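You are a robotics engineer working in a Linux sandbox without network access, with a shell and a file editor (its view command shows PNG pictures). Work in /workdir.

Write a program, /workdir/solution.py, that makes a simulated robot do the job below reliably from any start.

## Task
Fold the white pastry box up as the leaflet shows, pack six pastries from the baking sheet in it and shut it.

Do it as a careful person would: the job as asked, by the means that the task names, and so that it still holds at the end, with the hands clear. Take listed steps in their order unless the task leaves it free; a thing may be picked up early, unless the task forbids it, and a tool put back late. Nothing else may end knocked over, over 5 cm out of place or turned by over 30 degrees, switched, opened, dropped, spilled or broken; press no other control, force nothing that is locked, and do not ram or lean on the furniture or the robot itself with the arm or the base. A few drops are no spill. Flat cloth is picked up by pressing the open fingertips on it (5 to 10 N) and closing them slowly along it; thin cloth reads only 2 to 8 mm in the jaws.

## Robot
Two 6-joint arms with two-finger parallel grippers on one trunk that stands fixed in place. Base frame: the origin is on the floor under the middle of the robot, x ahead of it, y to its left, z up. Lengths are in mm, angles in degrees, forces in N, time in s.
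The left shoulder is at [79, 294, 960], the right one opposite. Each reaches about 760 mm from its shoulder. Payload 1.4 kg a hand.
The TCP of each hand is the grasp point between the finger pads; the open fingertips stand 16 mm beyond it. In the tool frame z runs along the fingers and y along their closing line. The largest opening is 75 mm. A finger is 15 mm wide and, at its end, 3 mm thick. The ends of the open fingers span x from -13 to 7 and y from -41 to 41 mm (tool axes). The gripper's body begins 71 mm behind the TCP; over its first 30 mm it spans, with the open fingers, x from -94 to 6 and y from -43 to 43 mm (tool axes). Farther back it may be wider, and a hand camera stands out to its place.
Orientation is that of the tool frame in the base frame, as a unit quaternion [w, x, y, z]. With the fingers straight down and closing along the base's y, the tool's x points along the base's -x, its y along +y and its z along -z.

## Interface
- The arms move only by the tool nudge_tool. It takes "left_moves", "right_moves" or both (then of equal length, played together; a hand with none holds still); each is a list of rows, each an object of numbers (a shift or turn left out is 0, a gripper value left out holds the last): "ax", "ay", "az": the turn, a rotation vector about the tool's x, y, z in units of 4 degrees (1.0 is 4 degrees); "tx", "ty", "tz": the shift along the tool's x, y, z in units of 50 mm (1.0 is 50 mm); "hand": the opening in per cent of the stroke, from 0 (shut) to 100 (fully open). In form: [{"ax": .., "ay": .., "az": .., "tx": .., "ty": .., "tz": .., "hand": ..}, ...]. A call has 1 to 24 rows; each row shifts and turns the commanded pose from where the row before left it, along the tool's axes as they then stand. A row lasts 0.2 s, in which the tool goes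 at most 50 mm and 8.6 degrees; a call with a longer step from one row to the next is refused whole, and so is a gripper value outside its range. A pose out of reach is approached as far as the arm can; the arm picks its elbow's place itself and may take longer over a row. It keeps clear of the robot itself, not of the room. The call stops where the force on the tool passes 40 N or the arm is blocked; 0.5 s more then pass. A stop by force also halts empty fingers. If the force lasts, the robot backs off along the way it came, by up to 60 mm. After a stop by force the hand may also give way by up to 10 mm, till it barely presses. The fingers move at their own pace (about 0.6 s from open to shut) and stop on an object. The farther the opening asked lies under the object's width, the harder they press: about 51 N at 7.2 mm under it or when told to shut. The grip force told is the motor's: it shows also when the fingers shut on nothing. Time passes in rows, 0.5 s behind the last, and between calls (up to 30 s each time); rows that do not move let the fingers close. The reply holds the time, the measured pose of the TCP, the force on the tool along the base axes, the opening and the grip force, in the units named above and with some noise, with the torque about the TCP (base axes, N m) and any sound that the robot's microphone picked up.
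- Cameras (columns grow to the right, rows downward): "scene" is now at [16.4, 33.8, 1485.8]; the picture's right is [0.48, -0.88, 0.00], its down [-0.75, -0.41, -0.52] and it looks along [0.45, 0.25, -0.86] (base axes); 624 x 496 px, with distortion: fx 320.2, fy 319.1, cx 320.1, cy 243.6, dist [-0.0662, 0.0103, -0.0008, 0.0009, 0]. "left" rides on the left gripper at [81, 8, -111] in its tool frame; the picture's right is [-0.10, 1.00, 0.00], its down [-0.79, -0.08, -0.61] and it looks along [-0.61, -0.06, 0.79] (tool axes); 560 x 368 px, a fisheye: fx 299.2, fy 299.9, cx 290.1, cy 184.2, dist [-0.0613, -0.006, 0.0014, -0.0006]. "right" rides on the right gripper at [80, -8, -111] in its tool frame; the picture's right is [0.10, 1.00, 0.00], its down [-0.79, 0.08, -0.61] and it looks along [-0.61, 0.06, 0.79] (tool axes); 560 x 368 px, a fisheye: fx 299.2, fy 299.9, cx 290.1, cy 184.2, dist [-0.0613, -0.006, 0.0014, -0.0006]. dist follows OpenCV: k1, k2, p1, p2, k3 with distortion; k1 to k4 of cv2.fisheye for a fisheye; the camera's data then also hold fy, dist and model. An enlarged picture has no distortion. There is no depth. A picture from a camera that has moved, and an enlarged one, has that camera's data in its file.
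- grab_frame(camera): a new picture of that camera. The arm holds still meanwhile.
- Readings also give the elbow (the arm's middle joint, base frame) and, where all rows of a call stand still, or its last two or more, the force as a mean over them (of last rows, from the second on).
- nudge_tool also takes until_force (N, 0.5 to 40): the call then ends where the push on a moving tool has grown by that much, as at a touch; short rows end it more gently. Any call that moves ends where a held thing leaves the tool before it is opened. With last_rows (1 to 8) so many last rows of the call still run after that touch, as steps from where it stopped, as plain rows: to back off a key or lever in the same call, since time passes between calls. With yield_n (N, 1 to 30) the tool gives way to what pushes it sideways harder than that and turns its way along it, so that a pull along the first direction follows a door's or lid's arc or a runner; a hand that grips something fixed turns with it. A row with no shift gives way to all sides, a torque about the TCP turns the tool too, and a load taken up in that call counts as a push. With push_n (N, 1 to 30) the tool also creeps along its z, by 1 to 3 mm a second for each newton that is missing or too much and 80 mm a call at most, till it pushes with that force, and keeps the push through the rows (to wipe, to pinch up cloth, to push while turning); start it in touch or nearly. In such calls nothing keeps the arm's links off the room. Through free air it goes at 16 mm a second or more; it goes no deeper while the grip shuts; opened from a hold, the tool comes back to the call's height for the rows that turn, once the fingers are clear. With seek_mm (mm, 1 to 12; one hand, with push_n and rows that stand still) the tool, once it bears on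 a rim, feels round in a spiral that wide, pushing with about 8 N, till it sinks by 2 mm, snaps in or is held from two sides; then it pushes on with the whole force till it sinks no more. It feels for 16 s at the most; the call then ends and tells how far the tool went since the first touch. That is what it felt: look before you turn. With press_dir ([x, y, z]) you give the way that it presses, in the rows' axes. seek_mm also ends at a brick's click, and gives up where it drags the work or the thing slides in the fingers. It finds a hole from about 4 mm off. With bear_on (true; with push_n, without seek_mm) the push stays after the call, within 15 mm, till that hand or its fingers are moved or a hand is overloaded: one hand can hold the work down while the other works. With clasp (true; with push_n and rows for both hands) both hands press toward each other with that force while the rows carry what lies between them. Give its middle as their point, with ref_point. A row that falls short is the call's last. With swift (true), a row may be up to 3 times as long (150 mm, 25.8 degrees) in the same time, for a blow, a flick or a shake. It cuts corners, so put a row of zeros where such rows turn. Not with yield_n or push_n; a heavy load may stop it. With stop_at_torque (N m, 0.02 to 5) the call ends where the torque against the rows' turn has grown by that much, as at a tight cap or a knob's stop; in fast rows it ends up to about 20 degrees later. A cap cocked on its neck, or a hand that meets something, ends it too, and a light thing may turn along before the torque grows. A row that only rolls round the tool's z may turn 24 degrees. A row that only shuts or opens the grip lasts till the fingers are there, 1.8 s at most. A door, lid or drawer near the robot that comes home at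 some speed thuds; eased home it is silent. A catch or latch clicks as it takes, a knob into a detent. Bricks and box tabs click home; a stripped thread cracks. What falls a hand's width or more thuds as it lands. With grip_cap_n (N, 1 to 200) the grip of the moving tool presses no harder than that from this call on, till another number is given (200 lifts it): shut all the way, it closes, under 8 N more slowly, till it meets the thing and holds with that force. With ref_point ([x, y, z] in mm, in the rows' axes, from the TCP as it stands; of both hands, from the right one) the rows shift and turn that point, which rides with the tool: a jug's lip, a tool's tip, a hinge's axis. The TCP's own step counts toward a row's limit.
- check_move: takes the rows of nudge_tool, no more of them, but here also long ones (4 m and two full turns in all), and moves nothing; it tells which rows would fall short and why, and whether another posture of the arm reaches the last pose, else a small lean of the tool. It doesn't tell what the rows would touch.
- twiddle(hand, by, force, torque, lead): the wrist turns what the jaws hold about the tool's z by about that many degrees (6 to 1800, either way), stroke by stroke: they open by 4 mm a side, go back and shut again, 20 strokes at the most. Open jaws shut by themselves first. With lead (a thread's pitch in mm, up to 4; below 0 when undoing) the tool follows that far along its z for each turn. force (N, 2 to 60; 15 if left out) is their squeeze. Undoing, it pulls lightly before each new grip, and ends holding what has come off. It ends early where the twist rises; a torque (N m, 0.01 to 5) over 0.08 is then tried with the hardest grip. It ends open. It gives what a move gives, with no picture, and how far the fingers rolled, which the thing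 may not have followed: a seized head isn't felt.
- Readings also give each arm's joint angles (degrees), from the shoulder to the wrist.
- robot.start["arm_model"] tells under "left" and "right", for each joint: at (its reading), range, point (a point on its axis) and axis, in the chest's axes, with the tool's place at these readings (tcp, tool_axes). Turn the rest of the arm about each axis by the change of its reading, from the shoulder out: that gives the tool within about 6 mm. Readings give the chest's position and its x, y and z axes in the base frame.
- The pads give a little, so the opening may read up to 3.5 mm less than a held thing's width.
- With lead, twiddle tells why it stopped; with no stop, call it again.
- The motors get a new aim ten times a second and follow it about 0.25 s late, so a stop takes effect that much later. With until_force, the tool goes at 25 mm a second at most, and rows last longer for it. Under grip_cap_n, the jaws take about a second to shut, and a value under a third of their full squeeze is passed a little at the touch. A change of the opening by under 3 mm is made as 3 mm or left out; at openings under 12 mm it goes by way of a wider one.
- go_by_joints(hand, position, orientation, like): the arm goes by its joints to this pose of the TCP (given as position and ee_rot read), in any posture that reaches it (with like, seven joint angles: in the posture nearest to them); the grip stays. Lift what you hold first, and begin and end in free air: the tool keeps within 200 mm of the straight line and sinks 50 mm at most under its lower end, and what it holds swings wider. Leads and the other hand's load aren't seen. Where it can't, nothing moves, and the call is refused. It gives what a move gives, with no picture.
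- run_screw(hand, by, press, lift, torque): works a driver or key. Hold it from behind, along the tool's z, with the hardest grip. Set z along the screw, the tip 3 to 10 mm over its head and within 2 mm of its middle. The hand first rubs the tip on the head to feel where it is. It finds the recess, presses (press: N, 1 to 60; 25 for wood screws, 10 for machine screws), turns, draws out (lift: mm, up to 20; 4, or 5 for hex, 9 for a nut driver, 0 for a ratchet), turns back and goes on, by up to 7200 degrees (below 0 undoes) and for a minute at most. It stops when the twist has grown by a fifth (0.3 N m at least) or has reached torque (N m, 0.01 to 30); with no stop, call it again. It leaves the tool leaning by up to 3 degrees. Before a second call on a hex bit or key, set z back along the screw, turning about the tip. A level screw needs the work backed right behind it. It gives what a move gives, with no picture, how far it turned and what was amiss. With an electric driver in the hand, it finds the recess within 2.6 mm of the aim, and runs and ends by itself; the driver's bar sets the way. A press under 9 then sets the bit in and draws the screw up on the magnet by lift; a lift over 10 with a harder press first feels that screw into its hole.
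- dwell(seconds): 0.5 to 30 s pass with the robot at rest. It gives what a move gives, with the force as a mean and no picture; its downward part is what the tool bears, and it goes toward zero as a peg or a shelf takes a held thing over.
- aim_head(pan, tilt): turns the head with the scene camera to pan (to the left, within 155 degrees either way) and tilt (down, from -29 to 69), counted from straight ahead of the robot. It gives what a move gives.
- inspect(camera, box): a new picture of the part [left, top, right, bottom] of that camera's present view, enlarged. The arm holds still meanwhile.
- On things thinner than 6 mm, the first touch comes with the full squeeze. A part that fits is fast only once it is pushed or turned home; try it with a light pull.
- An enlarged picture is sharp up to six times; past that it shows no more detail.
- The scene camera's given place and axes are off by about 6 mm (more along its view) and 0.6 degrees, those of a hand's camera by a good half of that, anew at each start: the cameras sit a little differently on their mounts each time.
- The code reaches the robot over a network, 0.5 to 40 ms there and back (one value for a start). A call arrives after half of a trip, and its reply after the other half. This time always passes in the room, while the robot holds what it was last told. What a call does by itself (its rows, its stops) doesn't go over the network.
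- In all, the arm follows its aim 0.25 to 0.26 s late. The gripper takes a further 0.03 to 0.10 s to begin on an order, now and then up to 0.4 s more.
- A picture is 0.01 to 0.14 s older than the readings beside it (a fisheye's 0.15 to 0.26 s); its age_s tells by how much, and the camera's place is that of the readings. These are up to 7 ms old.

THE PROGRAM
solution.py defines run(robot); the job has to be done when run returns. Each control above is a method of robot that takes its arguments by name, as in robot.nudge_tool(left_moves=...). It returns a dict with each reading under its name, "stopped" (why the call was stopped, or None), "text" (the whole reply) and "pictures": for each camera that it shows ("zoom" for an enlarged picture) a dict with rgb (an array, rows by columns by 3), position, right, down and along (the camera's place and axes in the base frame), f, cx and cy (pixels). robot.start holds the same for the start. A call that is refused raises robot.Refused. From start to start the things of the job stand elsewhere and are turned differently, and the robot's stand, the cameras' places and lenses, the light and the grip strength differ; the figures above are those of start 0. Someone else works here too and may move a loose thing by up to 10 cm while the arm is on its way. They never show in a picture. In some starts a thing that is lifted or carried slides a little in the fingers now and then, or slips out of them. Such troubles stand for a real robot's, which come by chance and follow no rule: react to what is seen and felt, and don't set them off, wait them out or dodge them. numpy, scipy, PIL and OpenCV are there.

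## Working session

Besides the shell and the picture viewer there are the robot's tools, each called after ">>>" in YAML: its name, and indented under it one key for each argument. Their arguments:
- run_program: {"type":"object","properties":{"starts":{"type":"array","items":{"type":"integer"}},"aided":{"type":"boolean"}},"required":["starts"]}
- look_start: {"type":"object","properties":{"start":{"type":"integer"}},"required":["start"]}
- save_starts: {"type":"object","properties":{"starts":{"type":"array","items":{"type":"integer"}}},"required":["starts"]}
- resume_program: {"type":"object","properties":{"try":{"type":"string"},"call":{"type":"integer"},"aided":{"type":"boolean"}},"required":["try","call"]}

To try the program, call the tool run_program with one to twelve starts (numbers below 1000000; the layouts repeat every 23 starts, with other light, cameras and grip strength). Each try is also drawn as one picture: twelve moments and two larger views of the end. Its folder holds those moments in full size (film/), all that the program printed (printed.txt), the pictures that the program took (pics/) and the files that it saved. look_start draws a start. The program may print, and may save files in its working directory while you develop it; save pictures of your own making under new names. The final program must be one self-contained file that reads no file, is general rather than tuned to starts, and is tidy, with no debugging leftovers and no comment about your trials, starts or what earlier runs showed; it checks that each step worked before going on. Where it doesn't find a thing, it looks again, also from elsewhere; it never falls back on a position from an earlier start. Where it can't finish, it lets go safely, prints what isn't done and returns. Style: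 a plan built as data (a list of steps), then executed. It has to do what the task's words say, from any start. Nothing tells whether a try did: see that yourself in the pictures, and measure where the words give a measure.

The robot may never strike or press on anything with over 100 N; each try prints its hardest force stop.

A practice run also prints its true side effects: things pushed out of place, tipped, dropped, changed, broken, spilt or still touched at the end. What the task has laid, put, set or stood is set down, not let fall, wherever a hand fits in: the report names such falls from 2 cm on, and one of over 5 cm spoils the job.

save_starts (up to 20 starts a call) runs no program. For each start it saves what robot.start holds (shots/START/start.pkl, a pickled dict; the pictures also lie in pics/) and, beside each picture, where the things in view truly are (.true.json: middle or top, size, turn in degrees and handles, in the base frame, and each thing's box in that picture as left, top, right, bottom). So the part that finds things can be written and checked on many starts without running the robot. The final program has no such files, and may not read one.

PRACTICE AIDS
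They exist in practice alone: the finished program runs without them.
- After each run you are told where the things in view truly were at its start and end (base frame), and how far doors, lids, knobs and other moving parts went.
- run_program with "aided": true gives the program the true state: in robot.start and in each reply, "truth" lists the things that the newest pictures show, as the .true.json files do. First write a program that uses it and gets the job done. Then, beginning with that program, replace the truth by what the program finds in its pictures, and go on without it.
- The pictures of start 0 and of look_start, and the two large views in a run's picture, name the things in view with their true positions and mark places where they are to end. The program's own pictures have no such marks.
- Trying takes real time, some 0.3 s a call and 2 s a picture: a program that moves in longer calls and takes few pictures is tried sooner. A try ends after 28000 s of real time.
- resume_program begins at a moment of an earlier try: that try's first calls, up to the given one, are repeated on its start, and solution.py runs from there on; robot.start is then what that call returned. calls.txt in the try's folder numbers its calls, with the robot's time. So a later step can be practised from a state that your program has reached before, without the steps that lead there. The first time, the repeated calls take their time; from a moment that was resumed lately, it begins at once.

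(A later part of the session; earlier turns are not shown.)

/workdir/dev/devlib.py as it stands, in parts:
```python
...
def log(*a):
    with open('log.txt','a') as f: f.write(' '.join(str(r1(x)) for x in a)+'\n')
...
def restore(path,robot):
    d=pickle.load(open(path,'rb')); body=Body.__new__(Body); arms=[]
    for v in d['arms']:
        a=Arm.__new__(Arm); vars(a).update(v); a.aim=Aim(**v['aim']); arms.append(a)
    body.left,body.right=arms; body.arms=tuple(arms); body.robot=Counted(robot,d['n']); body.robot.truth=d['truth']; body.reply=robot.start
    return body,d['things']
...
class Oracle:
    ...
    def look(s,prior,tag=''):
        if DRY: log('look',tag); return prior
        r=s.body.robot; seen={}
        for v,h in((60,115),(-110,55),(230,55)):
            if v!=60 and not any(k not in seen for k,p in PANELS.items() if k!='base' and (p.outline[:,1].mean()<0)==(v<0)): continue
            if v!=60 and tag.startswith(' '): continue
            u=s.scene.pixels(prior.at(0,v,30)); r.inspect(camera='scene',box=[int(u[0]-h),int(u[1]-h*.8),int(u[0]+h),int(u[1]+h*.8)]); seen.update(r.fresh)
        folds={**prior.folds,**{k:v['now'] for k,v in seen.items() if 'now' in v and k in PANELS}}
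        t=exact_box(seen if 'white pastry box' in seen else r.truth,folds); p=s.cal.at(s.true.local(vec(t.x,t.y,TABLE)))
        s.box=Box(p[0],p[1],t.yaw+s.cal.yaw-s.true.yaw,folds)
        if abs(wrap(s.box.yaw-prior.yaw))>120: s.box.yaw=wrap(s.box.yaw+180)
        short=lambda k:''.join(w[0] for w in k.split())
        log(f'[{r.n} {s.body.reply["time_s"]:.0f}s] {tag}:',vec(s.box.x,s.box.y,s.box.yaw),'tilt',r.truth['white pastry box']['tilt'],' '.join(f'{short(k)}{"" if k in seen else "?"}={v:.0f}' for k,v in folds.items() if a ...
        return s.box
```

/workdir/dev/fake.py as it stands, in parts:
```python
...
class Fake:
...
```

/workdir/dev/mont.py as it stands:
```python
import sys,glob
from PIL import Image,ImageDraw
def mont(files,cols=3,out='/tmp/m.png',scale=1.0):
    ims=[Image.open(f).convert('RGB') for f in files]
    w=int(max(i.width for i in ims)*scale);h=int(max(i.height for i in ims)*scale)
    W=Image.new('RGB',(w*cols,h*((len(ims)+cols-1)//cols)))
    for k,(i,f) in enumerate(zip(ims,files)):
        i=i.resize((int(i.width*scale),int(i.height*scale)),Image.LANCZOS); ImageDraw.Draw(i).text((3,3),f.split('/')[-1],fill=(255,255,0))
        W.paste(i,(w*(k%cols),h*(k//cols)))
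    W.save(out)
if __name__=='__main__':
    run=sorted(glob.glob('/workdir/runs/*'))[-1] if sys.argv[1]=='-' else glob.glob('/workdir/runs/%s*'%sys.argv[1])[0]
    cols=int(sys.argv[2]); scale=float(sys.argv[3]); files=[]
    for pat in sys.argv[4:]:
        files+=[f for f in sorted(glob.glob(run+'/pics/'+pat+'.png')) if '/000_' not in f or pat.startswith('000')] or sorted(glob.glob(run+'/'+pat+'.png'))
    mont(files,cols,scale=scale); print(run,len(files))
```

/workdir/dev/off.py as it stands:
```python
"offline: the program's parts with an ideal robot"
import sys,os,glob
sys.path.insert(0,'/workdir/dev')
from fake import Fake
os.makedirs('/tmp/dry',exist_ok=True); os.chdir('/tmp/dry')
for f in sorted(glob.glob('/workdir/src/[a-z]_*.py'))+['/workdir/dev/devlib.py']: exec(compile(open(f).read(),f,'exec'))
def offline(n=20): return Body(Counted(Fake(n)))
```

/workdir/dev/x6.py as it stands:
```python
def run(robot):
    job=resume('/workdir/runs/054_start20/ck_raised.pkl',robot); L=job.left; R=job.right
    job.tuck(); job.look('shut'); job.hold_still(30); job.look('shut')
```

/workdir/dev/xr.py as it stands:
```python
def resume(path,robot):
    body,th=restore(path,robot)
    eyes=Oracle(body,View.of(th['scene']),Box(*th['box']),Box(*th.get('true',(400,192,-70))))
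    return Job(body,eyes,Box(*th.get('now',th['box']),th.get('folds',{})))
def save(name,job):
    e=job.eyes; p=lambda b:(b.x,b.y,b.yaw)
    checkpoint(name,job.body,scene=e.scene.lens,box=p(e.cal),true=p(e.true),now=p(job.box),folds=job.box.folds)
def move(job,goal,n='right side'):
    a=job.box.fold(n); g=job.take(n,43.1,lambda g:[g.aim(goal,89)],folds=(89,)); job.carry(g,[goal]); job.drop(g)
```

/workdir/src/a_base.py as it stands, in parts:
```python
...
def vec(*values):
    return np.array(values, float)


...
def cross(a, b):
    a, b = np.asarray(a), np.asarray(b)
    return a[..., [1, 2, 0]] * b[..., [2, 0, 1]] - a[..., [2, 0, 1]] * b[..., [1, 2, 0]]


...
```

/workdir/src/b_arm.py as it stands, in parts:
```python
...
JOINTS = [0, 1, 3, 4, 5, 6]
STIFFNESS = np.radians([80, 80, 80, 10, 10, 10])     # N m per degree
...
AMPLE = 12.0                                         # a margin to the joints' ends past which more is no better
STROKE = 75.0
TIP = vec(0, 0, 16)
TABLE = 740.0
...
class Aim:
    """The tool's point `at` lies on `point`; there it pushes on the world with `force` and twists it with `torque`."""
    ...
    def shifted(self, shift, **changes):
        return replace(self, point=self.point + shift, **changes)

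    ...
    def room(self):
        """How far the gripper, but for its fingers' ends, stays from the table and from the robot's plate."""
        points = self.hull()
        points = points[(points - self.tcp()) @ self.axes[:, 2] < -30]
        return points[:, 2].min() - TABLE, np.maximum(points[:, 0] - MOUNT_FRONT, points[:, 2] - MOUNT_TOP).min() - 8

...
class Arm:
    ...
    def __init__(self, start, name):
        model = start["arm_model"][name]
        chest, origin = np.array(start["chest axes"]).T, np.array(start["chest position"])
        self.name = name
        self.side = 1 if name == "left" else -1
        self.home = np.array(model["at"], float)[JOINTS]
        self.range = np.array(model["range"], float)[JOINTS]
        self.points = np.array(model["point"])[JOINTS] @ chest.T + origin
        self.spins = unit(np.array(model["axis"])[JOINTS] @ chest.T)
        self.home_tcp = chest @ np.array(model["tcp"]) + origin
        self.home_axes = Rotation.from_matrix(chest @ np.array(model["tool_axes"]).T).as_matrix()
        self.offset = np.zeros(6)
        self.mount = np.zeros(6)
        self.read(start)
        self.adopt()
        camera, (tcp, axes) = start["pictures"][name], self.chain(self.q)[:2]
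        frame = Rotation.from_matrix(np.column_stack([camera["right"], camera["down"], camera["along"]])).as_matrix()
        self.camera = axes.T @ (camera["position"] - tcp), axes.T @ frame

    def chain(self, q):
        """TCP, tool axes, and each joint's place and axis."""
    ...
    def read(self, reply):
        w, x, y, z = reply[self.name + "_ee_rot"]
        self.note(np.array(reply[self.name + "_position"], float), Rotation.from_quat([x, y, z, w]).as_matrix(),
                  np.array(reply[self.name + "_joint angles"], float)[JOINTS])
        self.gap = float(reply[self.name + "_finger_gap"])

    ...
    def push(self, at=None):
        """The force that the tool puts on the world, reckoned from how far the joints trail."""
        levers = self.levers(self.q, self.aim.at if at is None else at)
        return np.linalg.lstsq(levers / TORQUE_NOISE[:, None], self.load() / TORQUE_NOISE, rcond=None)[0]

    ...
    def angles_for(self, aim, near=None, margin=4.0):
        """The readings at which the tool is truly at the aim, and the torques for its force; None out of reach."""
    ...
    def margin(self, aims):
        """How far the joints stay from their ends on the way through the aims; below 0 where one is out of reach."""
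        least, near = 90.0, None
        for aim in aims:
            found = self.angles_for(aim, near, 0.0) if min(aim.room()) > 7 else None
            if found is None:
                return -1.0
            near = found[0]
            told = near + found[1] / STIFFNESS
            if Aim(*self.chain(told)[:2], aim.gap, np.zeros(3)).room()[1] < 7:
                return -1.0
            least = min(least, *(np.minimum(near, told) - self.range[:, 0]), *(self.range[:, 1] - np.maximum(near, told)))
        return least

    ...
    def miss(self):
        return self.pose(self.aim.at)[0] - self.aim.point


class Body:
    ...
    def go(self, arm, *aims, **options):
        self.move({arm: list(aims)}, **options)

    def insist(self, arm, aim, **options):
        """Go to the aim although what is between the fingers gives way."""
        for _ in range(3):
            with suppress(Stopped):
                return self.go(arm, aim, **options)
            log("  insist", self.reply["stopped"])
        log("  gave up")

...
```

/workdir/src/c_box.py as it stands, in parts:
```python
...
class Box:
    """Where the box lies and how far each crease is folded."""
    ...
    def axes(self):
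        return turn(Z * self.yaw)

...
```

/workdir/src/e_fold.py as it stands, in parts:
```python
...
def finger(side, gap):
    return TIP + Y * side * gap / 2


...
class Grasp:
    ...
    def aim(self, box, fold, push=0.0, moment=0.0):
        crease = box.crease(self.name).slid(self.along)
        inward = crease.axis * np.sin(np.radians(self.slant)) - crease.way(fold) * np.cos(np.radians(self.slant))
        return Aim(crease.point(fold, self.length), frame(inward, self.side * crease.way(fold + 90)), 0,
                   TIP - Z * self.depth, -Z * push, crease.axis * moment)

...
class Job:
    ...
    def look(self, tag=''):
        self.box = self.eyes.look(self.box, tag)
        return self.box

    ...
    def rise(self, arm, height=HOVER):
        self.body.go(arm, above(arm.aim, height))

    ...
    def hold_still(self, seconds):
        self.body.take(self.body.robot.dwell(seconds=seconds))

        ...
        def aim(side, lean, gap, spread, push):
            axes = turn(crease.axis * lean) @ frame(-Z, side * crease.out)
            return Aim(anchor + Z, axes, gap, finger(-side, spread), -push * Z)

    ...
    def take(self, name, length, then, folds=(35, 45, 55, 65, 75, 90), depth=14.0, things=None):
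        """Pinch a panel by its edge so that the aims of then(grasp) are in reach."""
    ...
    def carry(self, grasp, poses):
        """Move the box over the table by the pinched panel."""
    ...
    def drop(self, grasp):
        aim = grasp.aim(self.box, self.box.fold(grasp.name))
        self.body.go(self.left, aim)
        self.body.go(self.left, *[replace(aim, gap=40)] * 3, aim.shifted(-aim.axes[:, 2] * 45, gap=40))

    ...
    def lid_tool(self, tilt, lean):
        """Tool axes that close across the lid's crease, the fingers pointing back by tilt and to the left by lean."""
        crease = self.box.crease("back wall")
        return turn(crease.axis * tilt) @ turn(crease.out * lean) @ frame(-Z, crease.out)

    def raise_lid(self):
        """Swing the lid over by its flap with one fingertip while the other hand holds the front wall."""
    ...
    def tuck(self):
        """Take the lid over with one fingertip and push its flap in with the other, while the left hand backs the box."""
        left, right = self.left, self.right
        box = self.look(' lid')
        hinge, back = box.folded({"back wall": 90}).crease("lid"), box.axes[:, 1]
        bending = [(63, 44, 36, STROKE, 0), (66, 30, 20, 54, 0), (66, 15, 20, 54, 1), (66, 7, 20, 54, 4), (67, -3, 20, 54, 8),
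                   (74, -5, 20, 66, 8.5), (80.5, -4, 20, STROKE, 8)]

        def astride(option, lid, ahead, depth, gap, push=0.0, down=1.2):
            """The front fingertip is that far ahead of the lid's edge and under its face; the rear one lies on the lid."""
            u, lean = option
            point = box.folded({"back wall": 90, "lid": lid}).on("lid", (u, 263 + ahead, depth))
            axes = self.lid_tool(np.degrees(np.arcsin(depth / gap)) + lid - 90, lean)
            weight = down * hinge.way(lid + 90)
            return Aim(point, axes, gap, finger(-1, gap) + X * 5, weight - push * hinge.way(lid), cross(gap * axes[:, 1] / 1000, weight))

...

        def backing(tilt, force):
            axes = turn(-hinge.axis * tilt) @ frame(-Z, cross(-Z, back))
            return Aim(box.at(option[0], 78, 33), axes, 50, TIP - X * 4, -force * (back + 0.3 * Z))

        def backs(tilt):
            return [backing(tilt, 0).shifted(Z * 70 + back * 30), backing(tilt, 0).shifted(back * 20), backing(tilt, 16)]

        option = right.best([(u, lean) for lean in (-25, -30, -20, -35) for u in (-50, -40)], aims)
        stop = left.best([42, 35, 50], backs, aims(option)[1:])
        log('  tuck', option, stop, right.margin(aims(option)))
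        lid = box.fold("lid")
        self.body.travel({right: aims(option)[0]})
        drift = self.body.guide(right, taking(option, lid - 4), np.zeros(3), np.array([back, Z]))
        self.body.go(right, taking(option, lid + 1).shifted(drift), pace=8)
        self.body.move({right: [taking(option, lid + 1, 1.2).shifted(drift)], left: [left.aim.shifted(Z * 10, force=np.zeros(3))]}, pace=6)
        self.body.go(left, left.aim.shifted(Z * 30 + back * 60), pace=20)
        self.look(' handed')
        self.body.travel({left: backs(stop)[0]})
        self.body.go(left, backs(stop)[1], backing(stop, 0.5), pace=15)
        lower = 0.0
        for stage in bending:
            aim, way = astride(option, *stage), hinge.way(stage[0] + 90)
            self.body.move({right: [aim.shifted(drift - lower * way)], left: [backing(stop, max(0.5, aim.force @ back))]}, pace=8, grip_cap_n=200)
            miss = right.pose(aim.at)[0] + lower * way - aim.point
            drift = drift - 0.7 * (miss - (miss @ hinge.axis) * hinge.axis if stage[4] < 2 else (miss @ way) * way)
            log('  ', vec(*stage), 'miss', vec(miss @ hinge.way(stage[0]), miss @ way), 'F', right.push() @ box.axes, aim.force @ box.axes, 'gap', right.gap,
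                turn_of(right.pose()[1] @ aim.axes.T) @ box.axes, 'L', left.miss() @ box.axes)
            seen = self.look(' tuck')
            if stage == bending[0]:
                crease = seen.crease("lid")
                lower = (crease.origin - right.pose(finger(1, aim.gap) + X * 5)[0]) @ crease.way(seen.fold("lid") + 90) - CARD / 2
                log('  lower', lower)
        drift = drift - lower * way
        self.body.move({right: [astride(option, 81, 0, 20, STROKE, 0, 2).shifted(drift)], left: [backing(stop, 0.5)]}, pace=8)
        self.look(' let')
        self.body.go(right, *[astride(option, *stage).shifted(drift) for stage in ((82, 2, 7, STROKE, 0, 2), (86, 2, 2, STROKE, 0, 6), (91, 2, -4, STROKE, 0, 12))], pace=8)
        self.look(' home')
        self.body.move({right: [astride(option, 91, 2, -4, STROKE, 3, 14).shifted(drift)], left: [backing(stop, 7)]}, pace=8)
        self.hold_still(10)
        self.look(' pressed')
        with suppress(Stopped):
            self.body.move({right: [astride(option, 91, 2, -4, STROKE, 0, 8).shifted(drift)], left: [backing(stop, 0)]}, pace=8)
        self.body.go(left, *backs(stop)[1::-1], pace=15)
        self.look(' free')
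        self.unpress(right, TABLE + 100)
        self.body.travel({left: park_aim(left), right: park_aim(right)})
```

```bash
cd /workdir; cat > dev/f14.py <<'E'
exec(open('/workdir/dev/off.py').read())
b,_=restore('/workdir/runs/054_start20/ck_raised.pkl',Fake(20)); R=b.right
job=Job(b,None,Box(397,220.5,16.8))
for z in (815,822,829,836,845):
  for t,l in ((-1.3,-25),(-1.3,-30),(-5,-30),(-5,-35)):
    a=Aim(vec(364,155,z),job.lid_tool(t,l),54,finger(-1,54)+X*5,job.box.axes@vec(0,6,-3.5))
    f=R.angles_for(a,None,-10); print(z,t,l,None if f is None else (f[0],f[0]+f[1]/STIFFNESS),a.room())
print(job.lid_tool(0,-25))
E
python3 dev/f14.py
```

```text
815 -1.3 -25 (array([ 62.5,  71.8,  24.9,  62.9, 106.5,  38.4]), array([ 64.3,  72.7,  24.9,  57.3, 101. ,  40.3])) (np.float64(119.1991772711018), np.float64(40.403226583908435))
815 -1.3 -30 (array([ 63.7,  62.5,  44.3,  49.2, 110.2,  38.2]), array([ 65.5,  63.4,  44.2,  43.8, 104.5,  40.2])) (np.float64(117.06794268812314), np.float64(32.98185549897224))
815 -5 -30 (array([ 64.6,  68.2,  33.5,  56.9, 113. ,  38.1]), array([ 66.4,  69.1,  33.4,  51.3, 107.2,  40.1])) (np.float64(112.40022635742196), np.float64(31.49106675056069))
815 -5 -35 (array([ 65.8,  61.3,  48.5,  45.1, 116.6,  37.5]), array([ 67.6,  62.1,  48.4,  39.8, 110.6,  39.6])) (np.float64(109.04924805525309), np.float64(25.545087260236187))
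822 -1.3 -25 (array([ 62.5,  73. ,  21. ,  65.7, 106.5,  38.4]), array([ 64.3,  73.9,  21. ,  60. , 101. ,  40.3])) (np.float64(126.1991772711018), np.float64(40.403226583908435))
822 -1.3 -30 (array([ 63.7,  62.4,  43.1,  50.6, 110.2,  38.2]), array([ 65.5,  63.3,  43. ,  45.2, 104.5,  40.2])) (np.float64(124.06794268812314), np.float64(32.98185549897224))
822 -5 -30 (array([ 64.6,  68.4,  31.6,  58.7, 113. ,  38.1]), array([ 66.4,  69.3,  31.5,  53. , 107.2,  40.1])) (np.float64(119.40022635742196), np.float64(31.49106675056069))
822 -5 -35 (array([ 65.8,  61. ,  47.5,  46.5, 116.6,  37.5]), array([ 67.6,  61.9,  47.4,  41.1, 110.6,  39.6])) (np.float64(116.04924805525309), np.float64(25.545087260236187))
829 -1.3 -25 None (np.float64(133.1991772711018), np.float64(40.403226583908435))
829 -1.3 -30 (array([ 63.7,  62.3,  41.6,  52.1, 110.2,  38.2]), array([ 65.5,  63.2,  41.6,  46.8, 104.5,  40.2])) (np.float64(131.06794268812314), np.float64(32.98185549897224))
829 -5 -30 (array([ 64.6,  68.7,  29.3,  60.6, 113. ,  38.1]), array([ 66.4,  69.6,  29.3,  55. , 107.2,  40.1])) (np.float64(126.40022635742196), np.float64(31.49106675056069))
829 -5 -35 (array([ 65.8,  60.8,  46.3,  47.9, 116.6,  37.5]), array([ 67.6,  61.7,  46.2,  42.5, 110.6,  39.6])) (np.float64(123.04924805525309), np.float64(25.545087260236187))
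836 -1.3 -25 None (np.float64(140.1991772711018), np.float64(40.403226583908435))
836 -1.3 -30 (array([ 63.7,  62.3,  40.1,  53.7, 110.2,  38.2]), array([ 65.5,  63.2,  40. ,  48.3, 104.5,  40.2])) (np.float64(138.06794268812314), np.float64(32.98185549897224))
836 -5 -30 (array([ 64.6,  69.3,  26.5,  62.8, 113. ,  38.1]), array([ 66.4,  70.3,  26.5,  57.1, 107.2,  40.1])) (np.float64(133.40022635742196), np.float64(31.49106675056069))
836 -5 -35 (array([ 65.8,  60.6,  45. ,  49.3, 116.6,  37.5]), array([ 67.6,  61.5,  45. ,  44. , 110.6,  39.6])) (np.float64(130.0492480552531), np.float64(25.545087260236187))
845 -1.3 -25 None (np.float64(149.1991772711018), np.float64(40.403226583908435))
845 -1.3 -30 (array([ 63.7,  62.4,  37.8,  55.9, 110.2,  38.2]), array([ 65.5,  63.4,  37.8,  50.5, 104.5,  40.2])) (np.float64(147.06794268812314), np.float64(32.98185549897224))
845 -5 -30 (array([ 64.6,  70.9,  21.3,  66.4, 113. ,  38.1]), array([ 66.4,  71.9,  21.4,  60.8, 107.2,  40.1])) (np.float64(142.40022635742196), np.float64(31.49106675056069))
845 -5 -35 (array([ 65.8,  60.5,  43.2,  51.3, 116.6,  37.5]), array([ 67.6,  61.4,  43.2,  45.9, 110.6,  39.6])) (np.float64(139.0492480552531), np.float64(25.545087260236187))
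[[-0.9 -0.3  0.4]
 [-0.3  1.   0.1]
 [-0.4 -0.  -0.9]]
```

```bash
cd /workdir; cat > dev/f14.py <<'E'
exec(open('/workdir/dev/off.py').read())
b=offline(); R=b.right
for e in (2,10,13,16,20,30,40,50):
    q=vec(0,40,e,0,90,0); p=R.chain(q)[2]; 
    print(e,np.linalg.norm(cross(p[3]-p[1],R.chain(q)[3][1])))
E
python3 dev/f14.py
```

```text
2 513.5419364270597
10 515.981835507095
13 516.2492963845452
16 516.163131928733
20 515.4982993235972
30 511.0935896259131
40 502.8012834353421
50 490.6845981416677
```

```bash
cd /workdir; python3 - <<'E'
s=open('src/b_arm.py').read()
s=s.replace('''        self.range = np.array(model["range"], float)[JOINTS]
''','''        self.range = np.array(model["range"], float)[JOINTS]
        self.range[2, 0] = ELBOW_STRAIGHT
''')
s=s.replace('''STROKE = 75.0
''','''ELBOW_STRAIGHT = 14.0
STROKE = 75.0
''')
s=s.replace('''            least = min(least, *(np.minimum(near, told) - self.range[:, 0]), *(self.range[:, 1] - np.maximum(near, told)))
''','''            low, high = np.minimum(near, told) - self.range[:, 0], self.range[:, 1] - np.maximum(near, told)
            least = min(least, *low, *high, low[2] ** 2 / 51)      # the last is what the arm can still stretch, in mm
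''')
open('src/b_arm.py','w').write(s)
s=open('src/e_fold.py').read()
a=s.index("        bending = [(63, 44"); b=s.index("        def astride(option, lid, ahead")
s=s[:a]+'''        bending = [(63, 44, 38, STROKE, 0), (68, 42, 27, STROKE, 0), (68, 24, 27, STROKE, 0.5), (68, 12, 27, STROKE, 1.7), (68, 4, 27, STROKE, 4),
                   (68, -7, 27, STROKE, 7.5), (74, -6, 25, STROKE, 8), (79.5, -5, 24, STROKE, 8)]

'''+s[b:]
s=s.replace("max(0.5, aim.force @ back))]}, pace=8, grip_cap_n=200)","max(0.5, aim.force @ back))]},\n                           pace=2.5 if 1 < stage[4] < 5 else 8, grip_cap_n=200)")
s=s.replace("if stage[4] < 2 else","if stage[4] < 1 else").replace("astride(option, 81, 0, 20, STROKE, 0, 2)","astride(option, 80, 0, 23, STROKE, 0, 2)")
open('src/e_fold.py','w').write(s)
E
dev/mk xr.py x6.py; python3 dev/fake.py 20; grep -v "miss \[" /tmp/dry/log.txt | cut -c1-200 | uniq | head -5
```

```text
built
dry ok 25 calls 131 rows 39 s; cpu 0.5
look  lid
  tuck (-50, -25) 50 13.5
  !! call 3: hands 21 table 101 plate 65
look  handed
look  tuck
```

```bash
cd /workdir; sed -i 's/for lean in (-25, -30, -20, -35) for u in (-50, -40)/for lean in (-29, -34, -24) for u in (-50, -40)/' src/e_fold.py; dev/mk xr.py x6.py; python3 dev/fake.py 20; grep -v "miss \[" /tmp/dry/log.txt | cut -c1-200 | uniq | head -5
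```

```text
built
dry ok 25 calls 129 rows 38 s; cpu 0.5
look  lid
  tuck (-50, -29) 50 33.4
  !! call 3: hands 21 table 101 plate 58
look  handed
look  tuck
```

>>> resume_program:
  try: "054_start20"
  call: 408
  aided: true

```text
start 20: the program crashed; ended at 755 s after 28 calls; force stops 1, the hardest at 40 N; side effects: bake box lid is still touched; picture: runs/056_start20/film.png
truly, at the start (base frame, mm): white pastry box middle [400.0, 192.0, 741.0], turned -70.0 degrees; pastry middle [473.0, -276.0, 753.0], turned -50.0 degrees; white pastry box inside top [402.0, 192.0, 743.0], turned -70.0 degrees; pastry middle [435.0, -173.0, 753.0], turned -81.0 degrees; pastry middle [539.0, -135.0, 753.0], turned -74.0 degrees; pastry middle [468.0, -102.0, 753.0], turned 19.0 degrees; pastry middle [402.0, -243.0, 753.0], turned 92.0 degrees; pastry middle [506.0, -205.0, 753.0], turned 41.0 degrees; white pastry box inner wall middle [261.0, 142.0, 741.0], turned to -0.0 degrees (shut 90.0, open 0.0); white pastry box wall top middle [284.0, 150.0, 741.0], turned to -0.0 degrees (shut 90.0, open 0.0); white pastry box front wall middle [307.0, 159.0, 741.0], turned to -0.0 degrees (shut 90.0, open 0.0); white pastry box right front ear middle [347.0, 42.0, 741.0], turned to 0.0 degrees (shut 90.0, open 0.0); white pastry box right side middle [441.0, 76.0, 741.0], turned to 0.0 degrees (shut 90.0, open 0.0); white pastry box left front ear middle [264.0, 274.0, 741.0], turned to -0.0 degrees (shut 90.0, open 0.0); white pastry box left side middle [359.0, 308.0, 741.0], turned to 0.0 degrees (shut 90.0, open 0.0); white pastry box back wall middle [493.0, 225.0, 741.0], turned to -0.0 degrees (shut 90.0, open 0.0)
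truly, at the end (base frame, mm): white pastry box middle [392.0, 222.0, 741.0], turned 18.0 degrees; pastry middle [473.0, -276.0, 753.0], turned -50.0 degrees; pastry middle [435.0, -173.0, 753.0], turned -81.0 degrees; pastry middle [539.0, -135.0, 753.0], turned -74.0 degrees; pastry middle [468.0, -102.0, 753.0], turned 19.0 degrees; pastry middle [402.0, -243.0, 753.0], turned 92.0 degrees; pastry middle [506.0, -205.0, 753.0], turned 41.0 degrees; white pastry box back wall middle [368.0, 296.0, 763.0], turned to 87.2 degrees (shut 90.0, open 0.0); white pastry box lid middle [390.0, 229.0, 781.0], turned to 95.4 degrees (shut 90.0, open 0.0); white pastry box wall top middle [415.0, 153.0, 785.0], turned to 80.2 degrees (shut 90.0, open 0.0); white pastry box left lid wing middle [298.0, 197.0, 765.0], turned to 89.9 degrees (shut 90.0, open 0.0); white pastry box lid flap middle [412.0, 160.0, 761.0], turned to 83.8 degrees (shut 90.0, open 0.0); white pastry box inner wall middle [413.0, 156.0, 765.0], turned to 99.0 degrees (shut 90.0, open 0.0); white pastry box left side middle [295.0, 191.0, 763.0], turned to 89.7 degrees (shut 90.0, open 0.0); white pastry box front wall middle [416.0, 149.0, 763.0], turned to 89.4 degrees (shut 90.0, open 0.0); white pastry box right lid wing middle [482.0, 257.0, 765.0], turned to 91.4 degrees (shut 90.0, open 0.0)
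truly, parts that move: white pastry box inner wall turns from 90 (shut) to 0 (open) degrees: -0 at the start, -0 to 99 on the way, 99 at the end; white pastry box wall top turns from 90 (shut) to 0 (open) degrees: -0 at the start, -0 to 80.2 on the way, 80.2 at the end; white pastry box front wall turns from 90 (shut) to 0 (open) degrees: -0 at the start, -0 to 89.4 on the way, 89.4 at the end; white pastry box right front ear turns from 90 (shut) to 0 (open) degrees: 0 at the start, 0 to 0 on the way, 0 at the end; white pastry box right side turns from 90 (shut) to 0 (open) degrees: 0 at the start, 0 to 90 on the way, 90 at the end; white pastry box left front ear turns from 90 (shut) to 0 (open) degrees: -0 at the start, -0 to 89.5 on the way, 89.5 at the end; white pastry box left side turns from 90 (shut) to 0 (open) degrees: 0 at the start, 0 to 89.7 on the way, 89.7 at the end; white pastry box back wall turns from 90 (shut) to 0 (open) degrees: -0 at the start, -0 to 90.6 on the way, 87.2 at the end
Traceback (most recent call last):
  File "solution.py", line 1284, in run
    job.tuck(); job.look('shut'); job.hold_still(30); job.look('shut')
    ~~~~~~~~^^
  File "solution.py", line 1193, in tuck
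    self.body.go(right, *[astride(option, *stage).shifted(drift) for stage in ((82, 2, 7, STROKE, 0, 2), (86, 2, 2, STROKE, 0, 6), (91, 2, -4, STROKE, 0, 12))], pace=8)
    ~~~~~~~~~~~~^^^^^^^^^^^^^^^^^^^^^^^^^^^^^^^^^^^^^^^^^^^^^^^^^^^^^^^^^^^^^^^^^^^^^^^^^^^^^^^^^^^^^^^^^^^^^^^^^^^^^^^^^^^^^^^^^^^^^^^^^^^^^^^^^^^^^^^^^^^^^^^^^^^^^^^^
  File "solution.py", line 402, in go
    self.move({arm: list(aims)}, **options)
    ~~~~~~~~~^^^^^^^^^^^^^^^^^^^^^^^^^^^^^^
  File "solution.py", line 399, in move
    self.play({arm: part + [{"hand": part[-1]["hand"]}] * rest for arm, part in rows.items()}, **options)
    ~~~~~~~~~^^^^^^^^^^^^^^^^^^^^^^^^^^^^^^^^^^^^^^^^^^^^^^^^^^^^^^^^^^^^^^^^^^^^^^^^^^^^^^^^^^^^^^^^^^^^
  File "solution.py", line 379, in play
    raise Stopped(f"a move was {self.reply['stopped']}")
<run_path>.Stopped: a move was stopped in row 8 (right hand): the force on the tool passed its limit at 40 N (the readings are from after the stop); the commanded pose is now the measured one
```

```bash
cd /workdir; dev/lg 'rs|ls|rfe|rbe|lfe|lbe|fw|wt|iw|llw|rlw' | grep -v "  miss \[" | tail -34; cd dev; python3 mont.py - 5 0.5 '*_zoom'
```

```text
06:38
[409 728s]  lid: [397.  220.5  16.8] tilt 0 bw?=90 l=58 lf=56
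  tuck (-40, -29) 50 18.5
ASTRAY right [-0.3  0.1  1.5 -2.2 -0.6 -0.2]
[415 734s]  handed: [397.1 218.3  17.7] tilt 0 bw?=90 l=59 lf=54
   [63. 44. 38. 75.  0.] miss [1.6 0.4] F [-0.5 -1.1 -0.9] [-0.  -0.5 -1.1] gap 74.9 [ 0.2 -0.2  0.3] L [-5.4 -1.8 -1. ]
[419 742s]  tuck: [398.2 211.5  18.9] tilt 0 bw=91 l=62 lf=54
  lower 2.9
   [68. 42. 27. 75.  0.] miss [3.4 0.1] F [-0.5 -0.4 -1.4] [-0.  -0.4 -1.1] gap 74.7 [-0.7 -0.5  0.1] L [-5.4 -1.8 -1. ]
[421 744s]  tuck: [398.2 211.5  18.9] tilt 0 bw=91 l=66 lf=54
   [68.  24.  27.  75.   0.5] miss [ 2.8 -0.3] F [-0.3  0.  -1.7] [-0.   0.  -1.3] gap 74.9 [-0.7 -0.3 -0.1] L [-5.5 -1.8 -1. ]
[423 745s]  tuck: [397.3 216.5  18.9] tilt 0 bw=90 l=68 lf=54
   [68.  12.  27.  75.   1.7] miss [3.  5.1] F [-0.5  1.5 -1.4] [ 0.   1.1 -1.7] gap 74.9 [-1.6  0.3 -0.3] L [-5.8 -1.7 -0.4]
[425 747s]  tuck: [397.3 217.2  18.8] tilt 0 bw=90 l=74 lf=61
   [68.  4. 27. 75.  4.] miss [3.  1.6] F [ 0.   3.9 -2.6] [-0.   3.3 -2.6] gap 75.0 [-1.9  0.6 -0.2] L [-4.9  0.4 -1.8]
[427 749s]  tuck: [398.5 216.5  16.7] tilt 0 bw=87 l=76 lf=77
   [68.  -7.  27.  75.   7.5] miss [4.7 0.8] F [-1.5  5.9 -3. ] [-0.   6.5 -3.9] gap 75.0 [-1.4  0.9 -0. ] L [-5.6  0.8 -3.9]
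[429 750s]  tuck: [398.3 216.4  16.6] tilt 0 bw=85 l=78 lf=103
   [74. -6. 25. 75.  8.] miss [ 4.9 -1.4] F [-0.3  7.8 -3.6] [-0.   7.4 -3.4] gap 75.0 [-1.8  0.4 -0.1] L [-6.   1.  -4.8]
[431 751s]  tuck: [398.3 216.4  16.6] tilt 0 bw=86 l=81 lf=104
   [79.5 -5.  24.  75.   8. ] miss [ 3.4 -1.4] F [ 0.6  8.4 -3.3] [-0.   7.6 -2.6] gap 75.0 [-1.5  0.9 -0.1] L [-6.4  1.6 -5.1]
[433 752s]  tuck: [399.  217.8  16.6] tilt 0 bw=86 l=86 lf=104
[435 753s]  let: [399.  218.6  16.9] tilt 0 bw=86 l=85 lf=96
/workdir/runs/056_start20 11
```

```bash
cd /workdir; python3 - <<'E'
s=open('src/e_fold.py').read()
a=s.index("        bending = [(63, 44"); b=s.index("        def astride(option, lid, ahead")
s=s[:a]+'''        bending = [(63, 44, 38, STROKE, 0), (66, 42, 27, STROKE, 0), (66, 26, 27, STROKE, 0.5), (66, 22, 27, STROKE, 0.6), (66, 19, 27, STROKE, 1.01), (66, 16, 27, STROKE, 1.3),
                   (66, 13, 27, STROKE, 1.7), (66, 10, 27, STROKE, 2.5), (66, 7, 27, STROKE, 3.3), (66, 4, 27, STROKE, 4),
                   (67, -7, 27, STROKE, 7.5), (73, -6, 25, STROKE, 8), (79, -5, 24, STROKE, 8)]

'''+s[b:]
a=s.index("        self.body.go(right, *[astride(option, *stage).shifted(drift) for stage in ((82"); b=s.index("        self.body.go(left, *backs(stop)[1::-1], pace=15)")
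s=s[:a]+'''        for stage in ((82, 2, 7, STROKE, 0, 2), (86, 2, 2, STROKE, 0, 4), (90, 2, -3, STROKE, 0, 8)):
            self.body.insist(right, astride(option, *stage).shifted(drift), pace=6)
            log('  ', stage, right.miss() @ box.axes, right.push() @ box.axes, self.body.reply['right_contact_force'])
            self.look(' home')
        self.body.insist(left, backing(stop, 4), pace=8)
        self.hold_still(10)
        self.look(' pressed')
        self.body.insist(left, backing(stop, 0), pace=8)
'''+s[b:]
open('src/e_fold.py','w').write(s)
E
sed -i "s/job.hold_still(30); job.look('shut')/job.hold_still(30); job.look(' shut'); job.hold_still(30); job.look(' shut')/" dev/x6.py; sed -i 's/={v:.0f}/={v:.1f}/' dev/devlib.py; sed -i 's/=-?\[0-9\]+/=-?[0-9.]+/' dev/lg
dev/mk xr.py x6.py; python3 dev/fake.py 20; grep -v "miss \[" /tmp/dry/log.txt | cut -c1-200 | uniq | head -3
```

```text
built
dry ok 32 calls 133 rows 43 s; cpu 0.5
look  lid
  tuck (-40, -29) 50 18.5
  !! call 3: hands 19 table 101 plate 68
```

>>> resume_program:
  try: "054_start20"
  call: 408
  aided: true

```text
start 20: the program crashed; ended at 750 s after 25 calls; force stops 0; side effects: bake box back is still touched; bake box lid is still touched; bake box flap is still touched; picture: runs/057_start20/film.png
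truly, at the start (base frame, mm): white pastry box middle [400.0, 192.0, 741.0], turned -70.0 degrees; pastry middle [473.0, -276.0, 753.0], turned -50.0 degrees; white pastry box inside top [402.0, 192.0, 743.0], turned -70.0 degrees; pastry middle [435.0, -173.0, 753.0], turned -81.0 degrees; pastry middle [539.0, -135.0, 753.0], turned -74.0 degrees; pastry middle [468.0, -102.0, 753.0], turned 19.0 degrees; pastry middle [402.0, -243.0, 753.0], turned 92.0 degrees; pastry middle [506.0, -205.0, 753.0], turned 41.0 degrees; white pastry box inner wall middle [261.0, 142.0, 741.0], turned to -0.0 degrees (shut 90.0, open 0.0); white pastry box wall top middle [284.0, 150.0, 741.0], turned to -0.0 degrees (shut 90.0, open 0.0); white pastry box front wall middle [307.0, 159.0, 741.0], turned to -0.0 degrees (shut 90.0, open 0.0); white pastry box right front ear middle [347.0, 42.0, 741.0], turned to 0.0 degrees (shut 90.0, open 0.0); white pastry box right side middle [441.0, 76.0, 741.0], turned to 0.0 degrees (shut 90.0, open 0.0); white pastry box left front ear middle [264.0, 274.0, 741.0], turned to -0.0 degrees (shut 90.0, open 0.0); white pastry box left side middle [359.0, 308.0, 741.0], turned to 0.0 degrees (shut 90.0, open 0.0); white pastry box back wall middle [493.0, 225.0, 741.0], turned to -0.0 degrees (shut 90.0, open 0.0)
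truly, at the end (base frame, mm): white pastry box middle [392.0, 223.0, 741.0], turned 18.0 degrees; pastry middle [473.0, -276.0, 753.0], turned -50.0 degrees; pastry middle [435.0, -173.0, 753.0], turned -81.0 degrees; pastry middle [539.0, -135.0, 753.0], turned -74.0 degrees; pastry middle [468.0, -102.0, 753.0], turned 19.0 degrees; pastry middle [402.0, -243.0, 753.0], turned 92.0 degrees; pastry middle [506.0, -205.0, 753.0], turned 41.0 degrees; white pastry box back wall middle [369.0, 296.0, 763.0], turned to 89.6 degrees (shut 90.0, open 0.0); white pastry box left back ear middle [296.0, 269.0, 763.0], turned to 89.5 degrees (shut 90.0, open 0.0); white pastry box lid flap middle [413.0, 159.0, 824.0], turned to 71.6 degrees (shut 90.0, open 0.0); white pastry box lid middle [389.0, 233.0, 811.0], turned to 68.7 degrees (shut 90.0, open 0.0); white pastry box left lid wing middle [299.0, 195.0, 797.0], turned to 89.9 degrees (shut 90.0, open 0.0); white pastry box wall top middle [415.0, 153.0, 785.0], turned to 79.9 degrees (shut 90.0, open 0.0); white pastry box left front ear middle [344.0, 131.0, 763.0], turned to 89.5 degrees (shut 90.0, open 0.0); white pastry box inner wall middle [414.0, 157.0, 765.0], turned to 99.0 degrees (shut 90.0, open 0.0); white pastry box left side middle [296.0, 192.0, 763.0], turned to 89.6 degrees (shut 90.0, open 0.0)
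truly, parts that move: white pastry box inner wall turns from 90 (shut) to 0 (open) degrees: -0 at the start, -0 to 99 on the way, 99 at the end; white pastry box wall top turns from 90 (shut) to 0 (open) degrees: -0 at the start, -0 to 79.9 on the way, 79.9 at the end; white pastry box front wall turns from 90 (shut) to 0 (open) degrees: -0 at the start, -0 to 89.4 on the way, 89.4 at the end; white pastry box right front ear turns from 90 (shut) to 0 (open) degrees: 0 at the start, 0 to 0 on the way, 0 at the end; white pastry box right side turns from 90 (shut) to 0 (open) degrees: 0 at the start, 0 to 90 on the way, 90 at the end; white pastry box left front ear turns from 90 (shut) to 0 (open) degrees: -0 at the start, -0 to 89.5 on the way, 89.5 at the end; white pastry box left side turns from 90 (shut) to 0 (open) degrees: 0 at the start, 0 to 89.6 on the way, 89.6 at the end; white pastry box back wall turns from 90 (shut) to 0 (open) degrees: -0 at the start, -0 to 90.6 on the way, 89.6 at the end
Traceback (most recent call last):
  File "solution.py", line 1286, in run
    job.tuck(); job.look('shut'); job.hold_still(30); job.look(' shut'); job.hold_still(30); job.look(' shut')
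    ~~~~~~~~^^
  File "solution.py", line 1180, in tuck
    self.body.move({right: [aim.shifted(drift - lower * way)], left: [backing(stop, max(0.5, aim.force @ back))]},
    ~~~~~~~~~~~~~~^^^^^^^^^^^^^^^^^^^^^^^^^^^^^^^^^^^^^^^^^^^^^^^^^^^^^^^^^^^^^^^^^^^^^^^^^^^^^^^^^^^^^^^^^^^^^^^^
  File "solution.py", line 391, in move
    rows[arm] += arm.rows_to(aim, count)
                 ~~~~~~~~~~~^^^^^^^^^^^^
  File "solution.py", line 284, in rows_to
    raise Failed(f"the {self.name} hand cannot reach {between.point.round()}")
<run_path>.Failed: the right hand cannot reach [376. 151. 829.]
```

```bash
cd /workdir; dev/lg 'rs|ls|rfe|rbe|lfe|lbe|fw|wt|iw|llw|rlw' | grep -v "  miss \[" | tail -44 | cut -c1-130
```

```text
06:41
[409 728s]  lid: [397.  220.5  16.8] tilt 0 bw?=90.0 l=58.0 lf=56.5
  tuck (-40, -29) 50 12.4
ASTRAY right [-0.3  0.1  1.5 -2.2 -0.6 -0.2]
[415 734s]  handed: [397.1 219.3  17.7] tilt 0 bw?=90.0 l=58.9 lf=53.7
ASTRAY left [-0.3  0.7 -2.3  1.4 -0.3 -0.2]
   [63. 44. 38. 75.  0.] miss [1.  0.5] F [-0.2 -1.1 -0.9] [-0.  -0.5 -1.1] gap 74.9 [ 0.2 -0.1  0.3] L [ 2.  -1.8  4.3]
[419 742s]  tuck: [397.9 212.5  18.4] tilt 0 bw=90.6 l=62.1 lf=53.7
  lower 3.4
   [66. 42. 27. 75.  0.] miss [5.2 1.1] F [-0.9 -0.8 -0.8] [ 0.  -0.5 -1.1] gap 74.7 [-0.3 -0.4 -0.1] L [ 1.9 -1.8  4.3]
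[421 743s]  tuck: [397.9 212.5  18.4] tilt 0 bw=90.6 l=64.5 lf=53.6
   [66.  26.  27.  75.   0.5] miss [ 1.9 -0.6] F [-0.7 -0.2 -1.6] [-0.  -0.  -1.3] gap 74.9 [-0.7 -0.4  0. ] L [ 1.9 -1.9  4.3]
[423 745s]  tuck: [397.3 216.5  18.1] tilt 0 bw=90.5 l=65.1 lf=54.3
   [66.  22.  27.  75.   0.6] miss [0.9 2.2] F [-0.8  0.2 -1.5] [-0.   0.1 -1.3] gap 74.9 [-1.4 -0.3  0. ] L [ 1.9 -1.9  4.3]
[425 745s]  tuck: [397.3 216.9  18. ] tilt 0 bw=90.6 l=67.5 lf=55.9
   [66. 19. 27. 75.  1.] miss [0.9 3. ] F [-0.8  0.7 -1.2] [-0.   0.4 -1.5] gap 74.9 [-1.6  0.1 -0.2] L [ 1.8 -1.9  4.3]
[427 746s]  tuck: [397.3 216.9  18. ] tilt 0 bw=90.5 l=68.3 lf=58.5
   [66.  16.  27.  75.   1.3] miss [1.2 2.1] F [-0.8  1.1 -1.2] [ 0.   0.7 -1.6] gap 74.9 [-1.8  0.2 -0.4] L [ 1.9 -1.8  4.3]
[429 747s]  tuck: [397.3 216.9  18. ] tilt 0 bw=90.5 l=69.1 lf=62.1
   [66.  13.  27.  75.   1.7] miss [2.5 2.1] F [-1.2  1.3 -1.2] [-0.   1.1 -1.8] gap 74.9 [-2.1  0.3 -0.2] L [ 3.4 -1.7  4.9]
[431 748s]  tuck: [396.9 216.9  17.7] tilt 0 bw=90.2 l=69.1 lf=64.0
   [66.  10.  27.  75.   2.5] miss [2.6 0.2] F [-1.7  1.7 -1.4] [ 0.   1.8 -2.1] gap 75.0 [-2.1  0.3 -0. ] L [ 2.4 -1.1  4.2]
[433 750s]  tuck: [397.5 216.5  16.7] tilt 0 bw=89.6 l=68.7 lf=71.6
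```

```bash
cd /workdir; python3 - <<'E'
s=open('src/b_arm.py').read()
s=s.replace("low[2] ** 2 / 51)      # the last is what the arm can still stretch, in mm","low[2] ** 2 / 100)      # the last goes with what the arm can still stretch")
open('src/b_arm.py','w').write(s)
s=open('src/e_fold.py').read()
a=s.index("        bending = [(63, 44"); b=s.index("        def astride(option, lid, ahead")
s=s[:a]+'''        bending = [(63, 44, 38, STROKE, 0), (66, 42, 27, STROKE, 0), (66, 29, 27, STROKE, 0.4), (66, 19, 27, STROKE, 1), (66, 9, 27, STROKE, 2.6),
                   (67, -7, 27, STROKE, 7.5), (73, -6, 25, STROKE, 8), (79, -5, 24, STROKE, 8)]

'''+s[b:]
s=s.replace("pace=2.5 if 1 < stage[4] < 5 else 8","pace=1.3 if 0.5 < stage[4] < 3 else 8")
s=s.replace("for lean in (-29, -34, -24) for u in (-50, -40)","for lean in (-25, -30, -35, -40) for u in (-50, -40)")
open('src/e_fold.py','w').write(s)
E
cat > dev/x6.py <<'E'
def carry_by(job,name,goal,via=()):
    g=job.take(name,43.1,lambda g:[g.aim(p,89) for p in (*via,goal)],folds=(89,)); job.carry(g,[*via,goal]); job.drop(g); job.rise(job.left)
def run(robot):
    job=resume('/workdir/runs/048_start20/ck_open.pkl',robot); L=job.left; R=job.right
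    for a in job.body.arms: a.range[2,0]=14
    carry_by(job,'left side',Box(425,240,27)); job.look('moved')
    job.raise_lid(); save('raised',job)
    job.tuck(); job.look('shut'); job.hold_still(30); job.look(' shut'); job.hold_still(30); job.look(' shut')
E
dev/mk xr.py x6.py; python3 dev/fake.py 20; grep -v "miss \[" /tmp/dry/log.txt | cut -c1-200 | uniq | head -12
```

```text
built
dry ok 52 calls 265 rows 79 s; cpu 1.1
  take (Grasp(name='left side', length=43.1, side=1, along=0, slant=0, depth=14.0), 89.7)
  pinch 2.5 [-2.6  1.7 -3.2] [-0.4 -0.9  2.7]
look moved
CHECKPOINT raised call 406
look  lid
  tuck (-50, -40) 50 17.9
  !! call 28: hands 24 table 118 plate 91
look  handed
look  tuck
  lower -14.6
look  tuck
  !! call 39: hands 23 table 24 plate 65
```

>>> resume_program:
  try: "048_start20"
  call: 381
  aided: true

```text
start 20: the program ran to its end; ended at 845 s after 78 calls; force stops 0; side effects: none; picture: runs/058_start20/film.png
truly, at the start (base frame, mm): white pastry box middle [400.0, 192.0, 741.0], turned -70.0 degrees; pastry middle [473.0, -276.0, 753.0], turned -50.0 degrees; white pastry box inside top [402.0, 192.0, 743.0], turned -70.0 degrees; pastry middle [435.0, -173.0, 753.0], turned -81.0 degrees; pastry middle [539.0, -135.0, 753.0], turned -74.0 degrees; pastry middle [468.0, -102.0, 753.0], turned 19.0 degrees; pastry middle [402.0, -243.0, 753.0], turned 92.0 degrees; pastry middle [506.0, -205.0, 753.0], turned 41.0 degrees; white pastry box inner wall middle [261.0, 142.0, 741.0], turned to -0.0 degrees (shut 90.0, open 0.0); white pastry box wall top middle [284.0, 150.0, 741.0], turned to -0.0 degrees (shut 90.0, open 0.0); white pastry box front wall middle [307.0, 159.0, 741.0], turned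 to -0.0 degrees (shut 90.0, open 0.0); white pastry box right front ear middle [347.0, 42.0, 741.0], turned to 0.0 degrees (shut 90.0, open 0.0); white pastry box right side middle [441.0, 76.0, 741.0], turned to 0.0 degrees (shut 90.0, open 0.0); white pastry box left front ear middle [264.0, 274.0, 741.0], turned to -0.0 degrees (shut 90.0, open 0.0); white pastry box left side middle [359.0, 308.0, 741.0], turned to 0.0 degrees (shut 90.0, open 0.0); white pastry box back wall middle [493.0, 225.0, 741.0], turned to -0.0 degrees (shut 90.0, open 0.0)
truly, at the end (base frame, mm): white pastry box middle [415.0, 237.0, 741.0], turned 28.0 degrees; pastry middle [473.0, -276.0, 753.0], turned -50.0 degrees; white pastry box inside top [415.0, 239.0, 743.0], turned 28.0 degrees; pastry middle [435.0, -173.0, 753.0], turned -81.0 degrees; pastry middle [539.0, -135.0, 753.0], turned -74.0 degrees; pastry middle [468.0, -102.0, 753.0], turned 19.0 degrees; pastry middle [402.0, -243.0, 753.0], turned 92.0 degrees; pastry middle [506.0, -205.0, 753.0], turned 41.0 degrees; white pastry box back wall middle [379.0, 306.0, 763.0], turned to 87.2 degrees (shut 90.0, open 0.0); white pastry box right back ear middle [448.0, 339.0, 763.0], turned to 89.4 degrees (shut 90.0, open 0.0); white pastry box left back ear middle [313.0, 265.0, 763.0], turned to 89.3 degrees (shut 90.0, open 0.0); white pastry box lid middle [412.0, 244.0, 781.0], turned to 95.4 degrees (shut 90.0, open 0.0); white pastry box right lid wing middle [498.0, 288.0, 765.0], turned to 91.4 degrees (shut 90.0, open 0.0); white pastry box right side middle [505.0, 286.0, 763.0], turned to 90.0 degrees (shut 90.0, open 0.0); white pastry box left lid wing middle [328.0, 196.0, 765.0], turned to 89.9 degrees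 (shut 90.0, open 0.0); white pastry box left side middle [326.0, 189.0, 763.0], turned to 89.7 degrees (shut 90.0, open 0.0)
truly, parts that move: white pastry box inner wall turns from 90 (shut) to 0 (open) degrees: -0 at the start, -0 to 100.3 on the way, 99.1 at the end; white pastry box wall top turns from 90 (shut) to 0 (open) degrees: -0 at the start, -0 to 80.2 on the way, 79.9 at the end; white pastry box front wall turns from 90 (shut) to 0 (open) degrees: -0 at the start, -0 to 89.6 on the way, 89.4 at the end; white pastry box right front ear turns from 90 (shut) to 0 (open) degrees: 0 at the start, 0 to 0 on the way, 0 at the end; white pastry box right side turns from 90 (shut) to 0 (open) degrees: 0 at the start, 0 to 90 on the way, 90 at the end; white pastry box left front ear turns from 90 (shut) to 0 (open) degrees: -0 at the start, -0 to 89.5 on the way, 89.5 at the end; white pastry box left side turns from 90 (shut) to 0 (open) degrees: 0 at the start, 0 to 89.7 on the way, 89.7 at the end; white pastry box back wall turns from 90 (shut) to 0 (open) degrees: -0 at the start, -0 to 90.6 on the way, 87.2 at the end
```

```bash
cd /workdir; dev/lg 'rs|ls|rfe|rbe|lfe|lbe|fw|wt|iw|llw|rlw' | grep -v "  miss \[" | tail -44 | cut -c1-130
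```

```text
06:47
  take ('left side', 43.1, side=1, along=0, slant=0=14.0), 89.7)
  pinch 2.5 [-5.8  2.3 -4.4] [-0.8 -1.1  4. ]
[393 702s] moved: [424.1 236.4  26.8] tilt 0 bw=15.7 l?=-1.7 lf?=53.2
CHECKPOINT raised call 409
[410 729s]  lid: [422.9 239.2  25.9] tilt 0 bw?=90.0 l=56.6 lf=59.7
  tuck (-50, -40) 50 17.8
[417 736s]  handed: [422.7 238.1  26.7] tilt 0 bw?=90.0 l=57.6 lf=53.7
   [63. 44. 38. 75.  0.] miss [ 3.1 -0.7] F [ 1.7 -0.4 -2.3] [ 0.  -0.5 -1.1] gap 74.9 [-0.4  0.3  0.1] L [-3.7  0.8 -0.6]
[421 745s]  tuck: [424.6 233.   27.9] tilt 0 bw=90.6 l=61.5 lf=53.7
  lower 2.2
   [66. 42. 27. 75.  0.] miss [-1.7 -2.8] F [ 1.9 -0.5 -2.9] [-0.  -0.5 -1.1] gap 74.9 [-0.4 -0.1  0.2] L [-3.7  0.8 -0.6]
[423 746s]  tuck: [424.6 233.   27.9] tilt 0 bw=90.6 l=63.2 lf=53.7
   [66.  29.  27.  75.   0.4] miss [ 4.  -0.1] F [ 2.2  0.3 -3.2] [-0.  -0.1 -1.3] gap 74.9 [-0.8 -0.1 -0.8] L [-3.7  0.7 -0.6]
[425 747s]  tuck: [424.6 234.   27.8] tilt 0 bw=90.6 l=65.6 lf=53.6
   [66. 19. 27. 75.  1.] miss [0.2 3.1] F [ 2.1  1.1 -3. ] [-0.   0.4 -1.5] gap 74.9 [-1.3  0.4 -0.5] L [-3.8  0.7 -0.6]
[427 750s]  tuck: [422.2 237.2  27.2] tilt 0 bw=90.4 l=69.7 lf=55.0
   [66.   9.  27.  75.   2.6] miss [2.8 2.4] F [ 2.4  2.8 -3.7] [ 0.   1.9 -2.2] gap 74.9 [-1.8  0.8 -0.5] L [-5.9  0.8 -2.7]
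[429 753s]  tuck: [422.5 236.7  26.9] tilt 0 bw=89.1 l=72.2 lf=64.8
   [67.  -7.  27.  75.   7.5] miss [4.6 1.7] F [ 2.3  7.4 -5. ] [-0.   6.4 -4. ] gap 75.0 [-1.3  1.1 -0.9] L [-8.3  2.4 -5.7]
[431 754s]  tuck: [423.1 236.9  26.3] tilt 0 bw=85.2 l=78.4 lf=100.2
   [73. -6. 25. 75.  8.] miss [ 4.4 -0.6] F [ 2.   8.5 -5.3] [ 0.   7.3 -3.5] gap 75.0 [-2.   0.6 -0.6] L [-9.6  2.7 -6.7]
[433 756s]  tuck: [422.8 236.9  26.3] tilt 0 bw=85.7 l=82.1 lf=100.3
   [79. -5. 24. 75.  8.] miss [ 3.1 -0.6] F [ 2.   8.7 -4.7] [-0.   7.6 -2.7] gap 75.0 [-1.5  0.6 -0.5] L [-9.3  2.7 -6.9]
[435 757s]  tuck: [423.  236.9  25.8] tilt 0 bw=86.4 l=87.0 lf=100.4
[437 758s]  let: [423.  236.9  25.8] tilt 0 bw=86.4 l=86.5 lf=90.1
   (82, 2, 7, 75.0, 0, 2) [-1.7 -5.1  8. ] [ 1.7 -0.1 -3.6] [-1.5, -4.6, 2.7]
[439 759s]  home: [423.  236.9  25.8] tilt 0 bw=86.4 l=86.5 lf=90.0
   (86, 2, 2, 75.0, 0, 4) [-3.2 -6.3  1.5] [ 1.  -0.6 -4.2] [-0.5, -2.8, 6.1]
[441 760s]  home: [421.8 235.9  26.3] tilt 0 bw=87.2 l=95.4 lf=84.1
   (90, 2, -3, 75.0, 0, 8) [-1.6 -6.   7.5] [ 1.8 -1.3 -8.6] [-1.5, -2.3, 10.4]
[443 762s]  home: [421.8 235.9  26.3] tilt 0 bw=87.2 l=95.4 lf=84.0
[446 773s]  pressed: [421.8 235.9  26.3] tilt 0 bw=87.2 l=95.4 lf=84.1
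[449 776s]  free: [421.8 236.3  26.1] tilt 0 bw?=87.2 l=95.4 lf=84.1
[455 784s] shut: [420.9 230.5  27.3] tilt 0 bw=87.2 l=95.4 lf?=84.1
[457 814s]  shut: [420.9 230.5  27.3] tilt 0 bw=87.2 l=95.4 lf?=84.1
[459 845s]  shut: [420.9 230.5  27.3] tilt 0 bw=87.2 l=95.4 lf?=84.1
```

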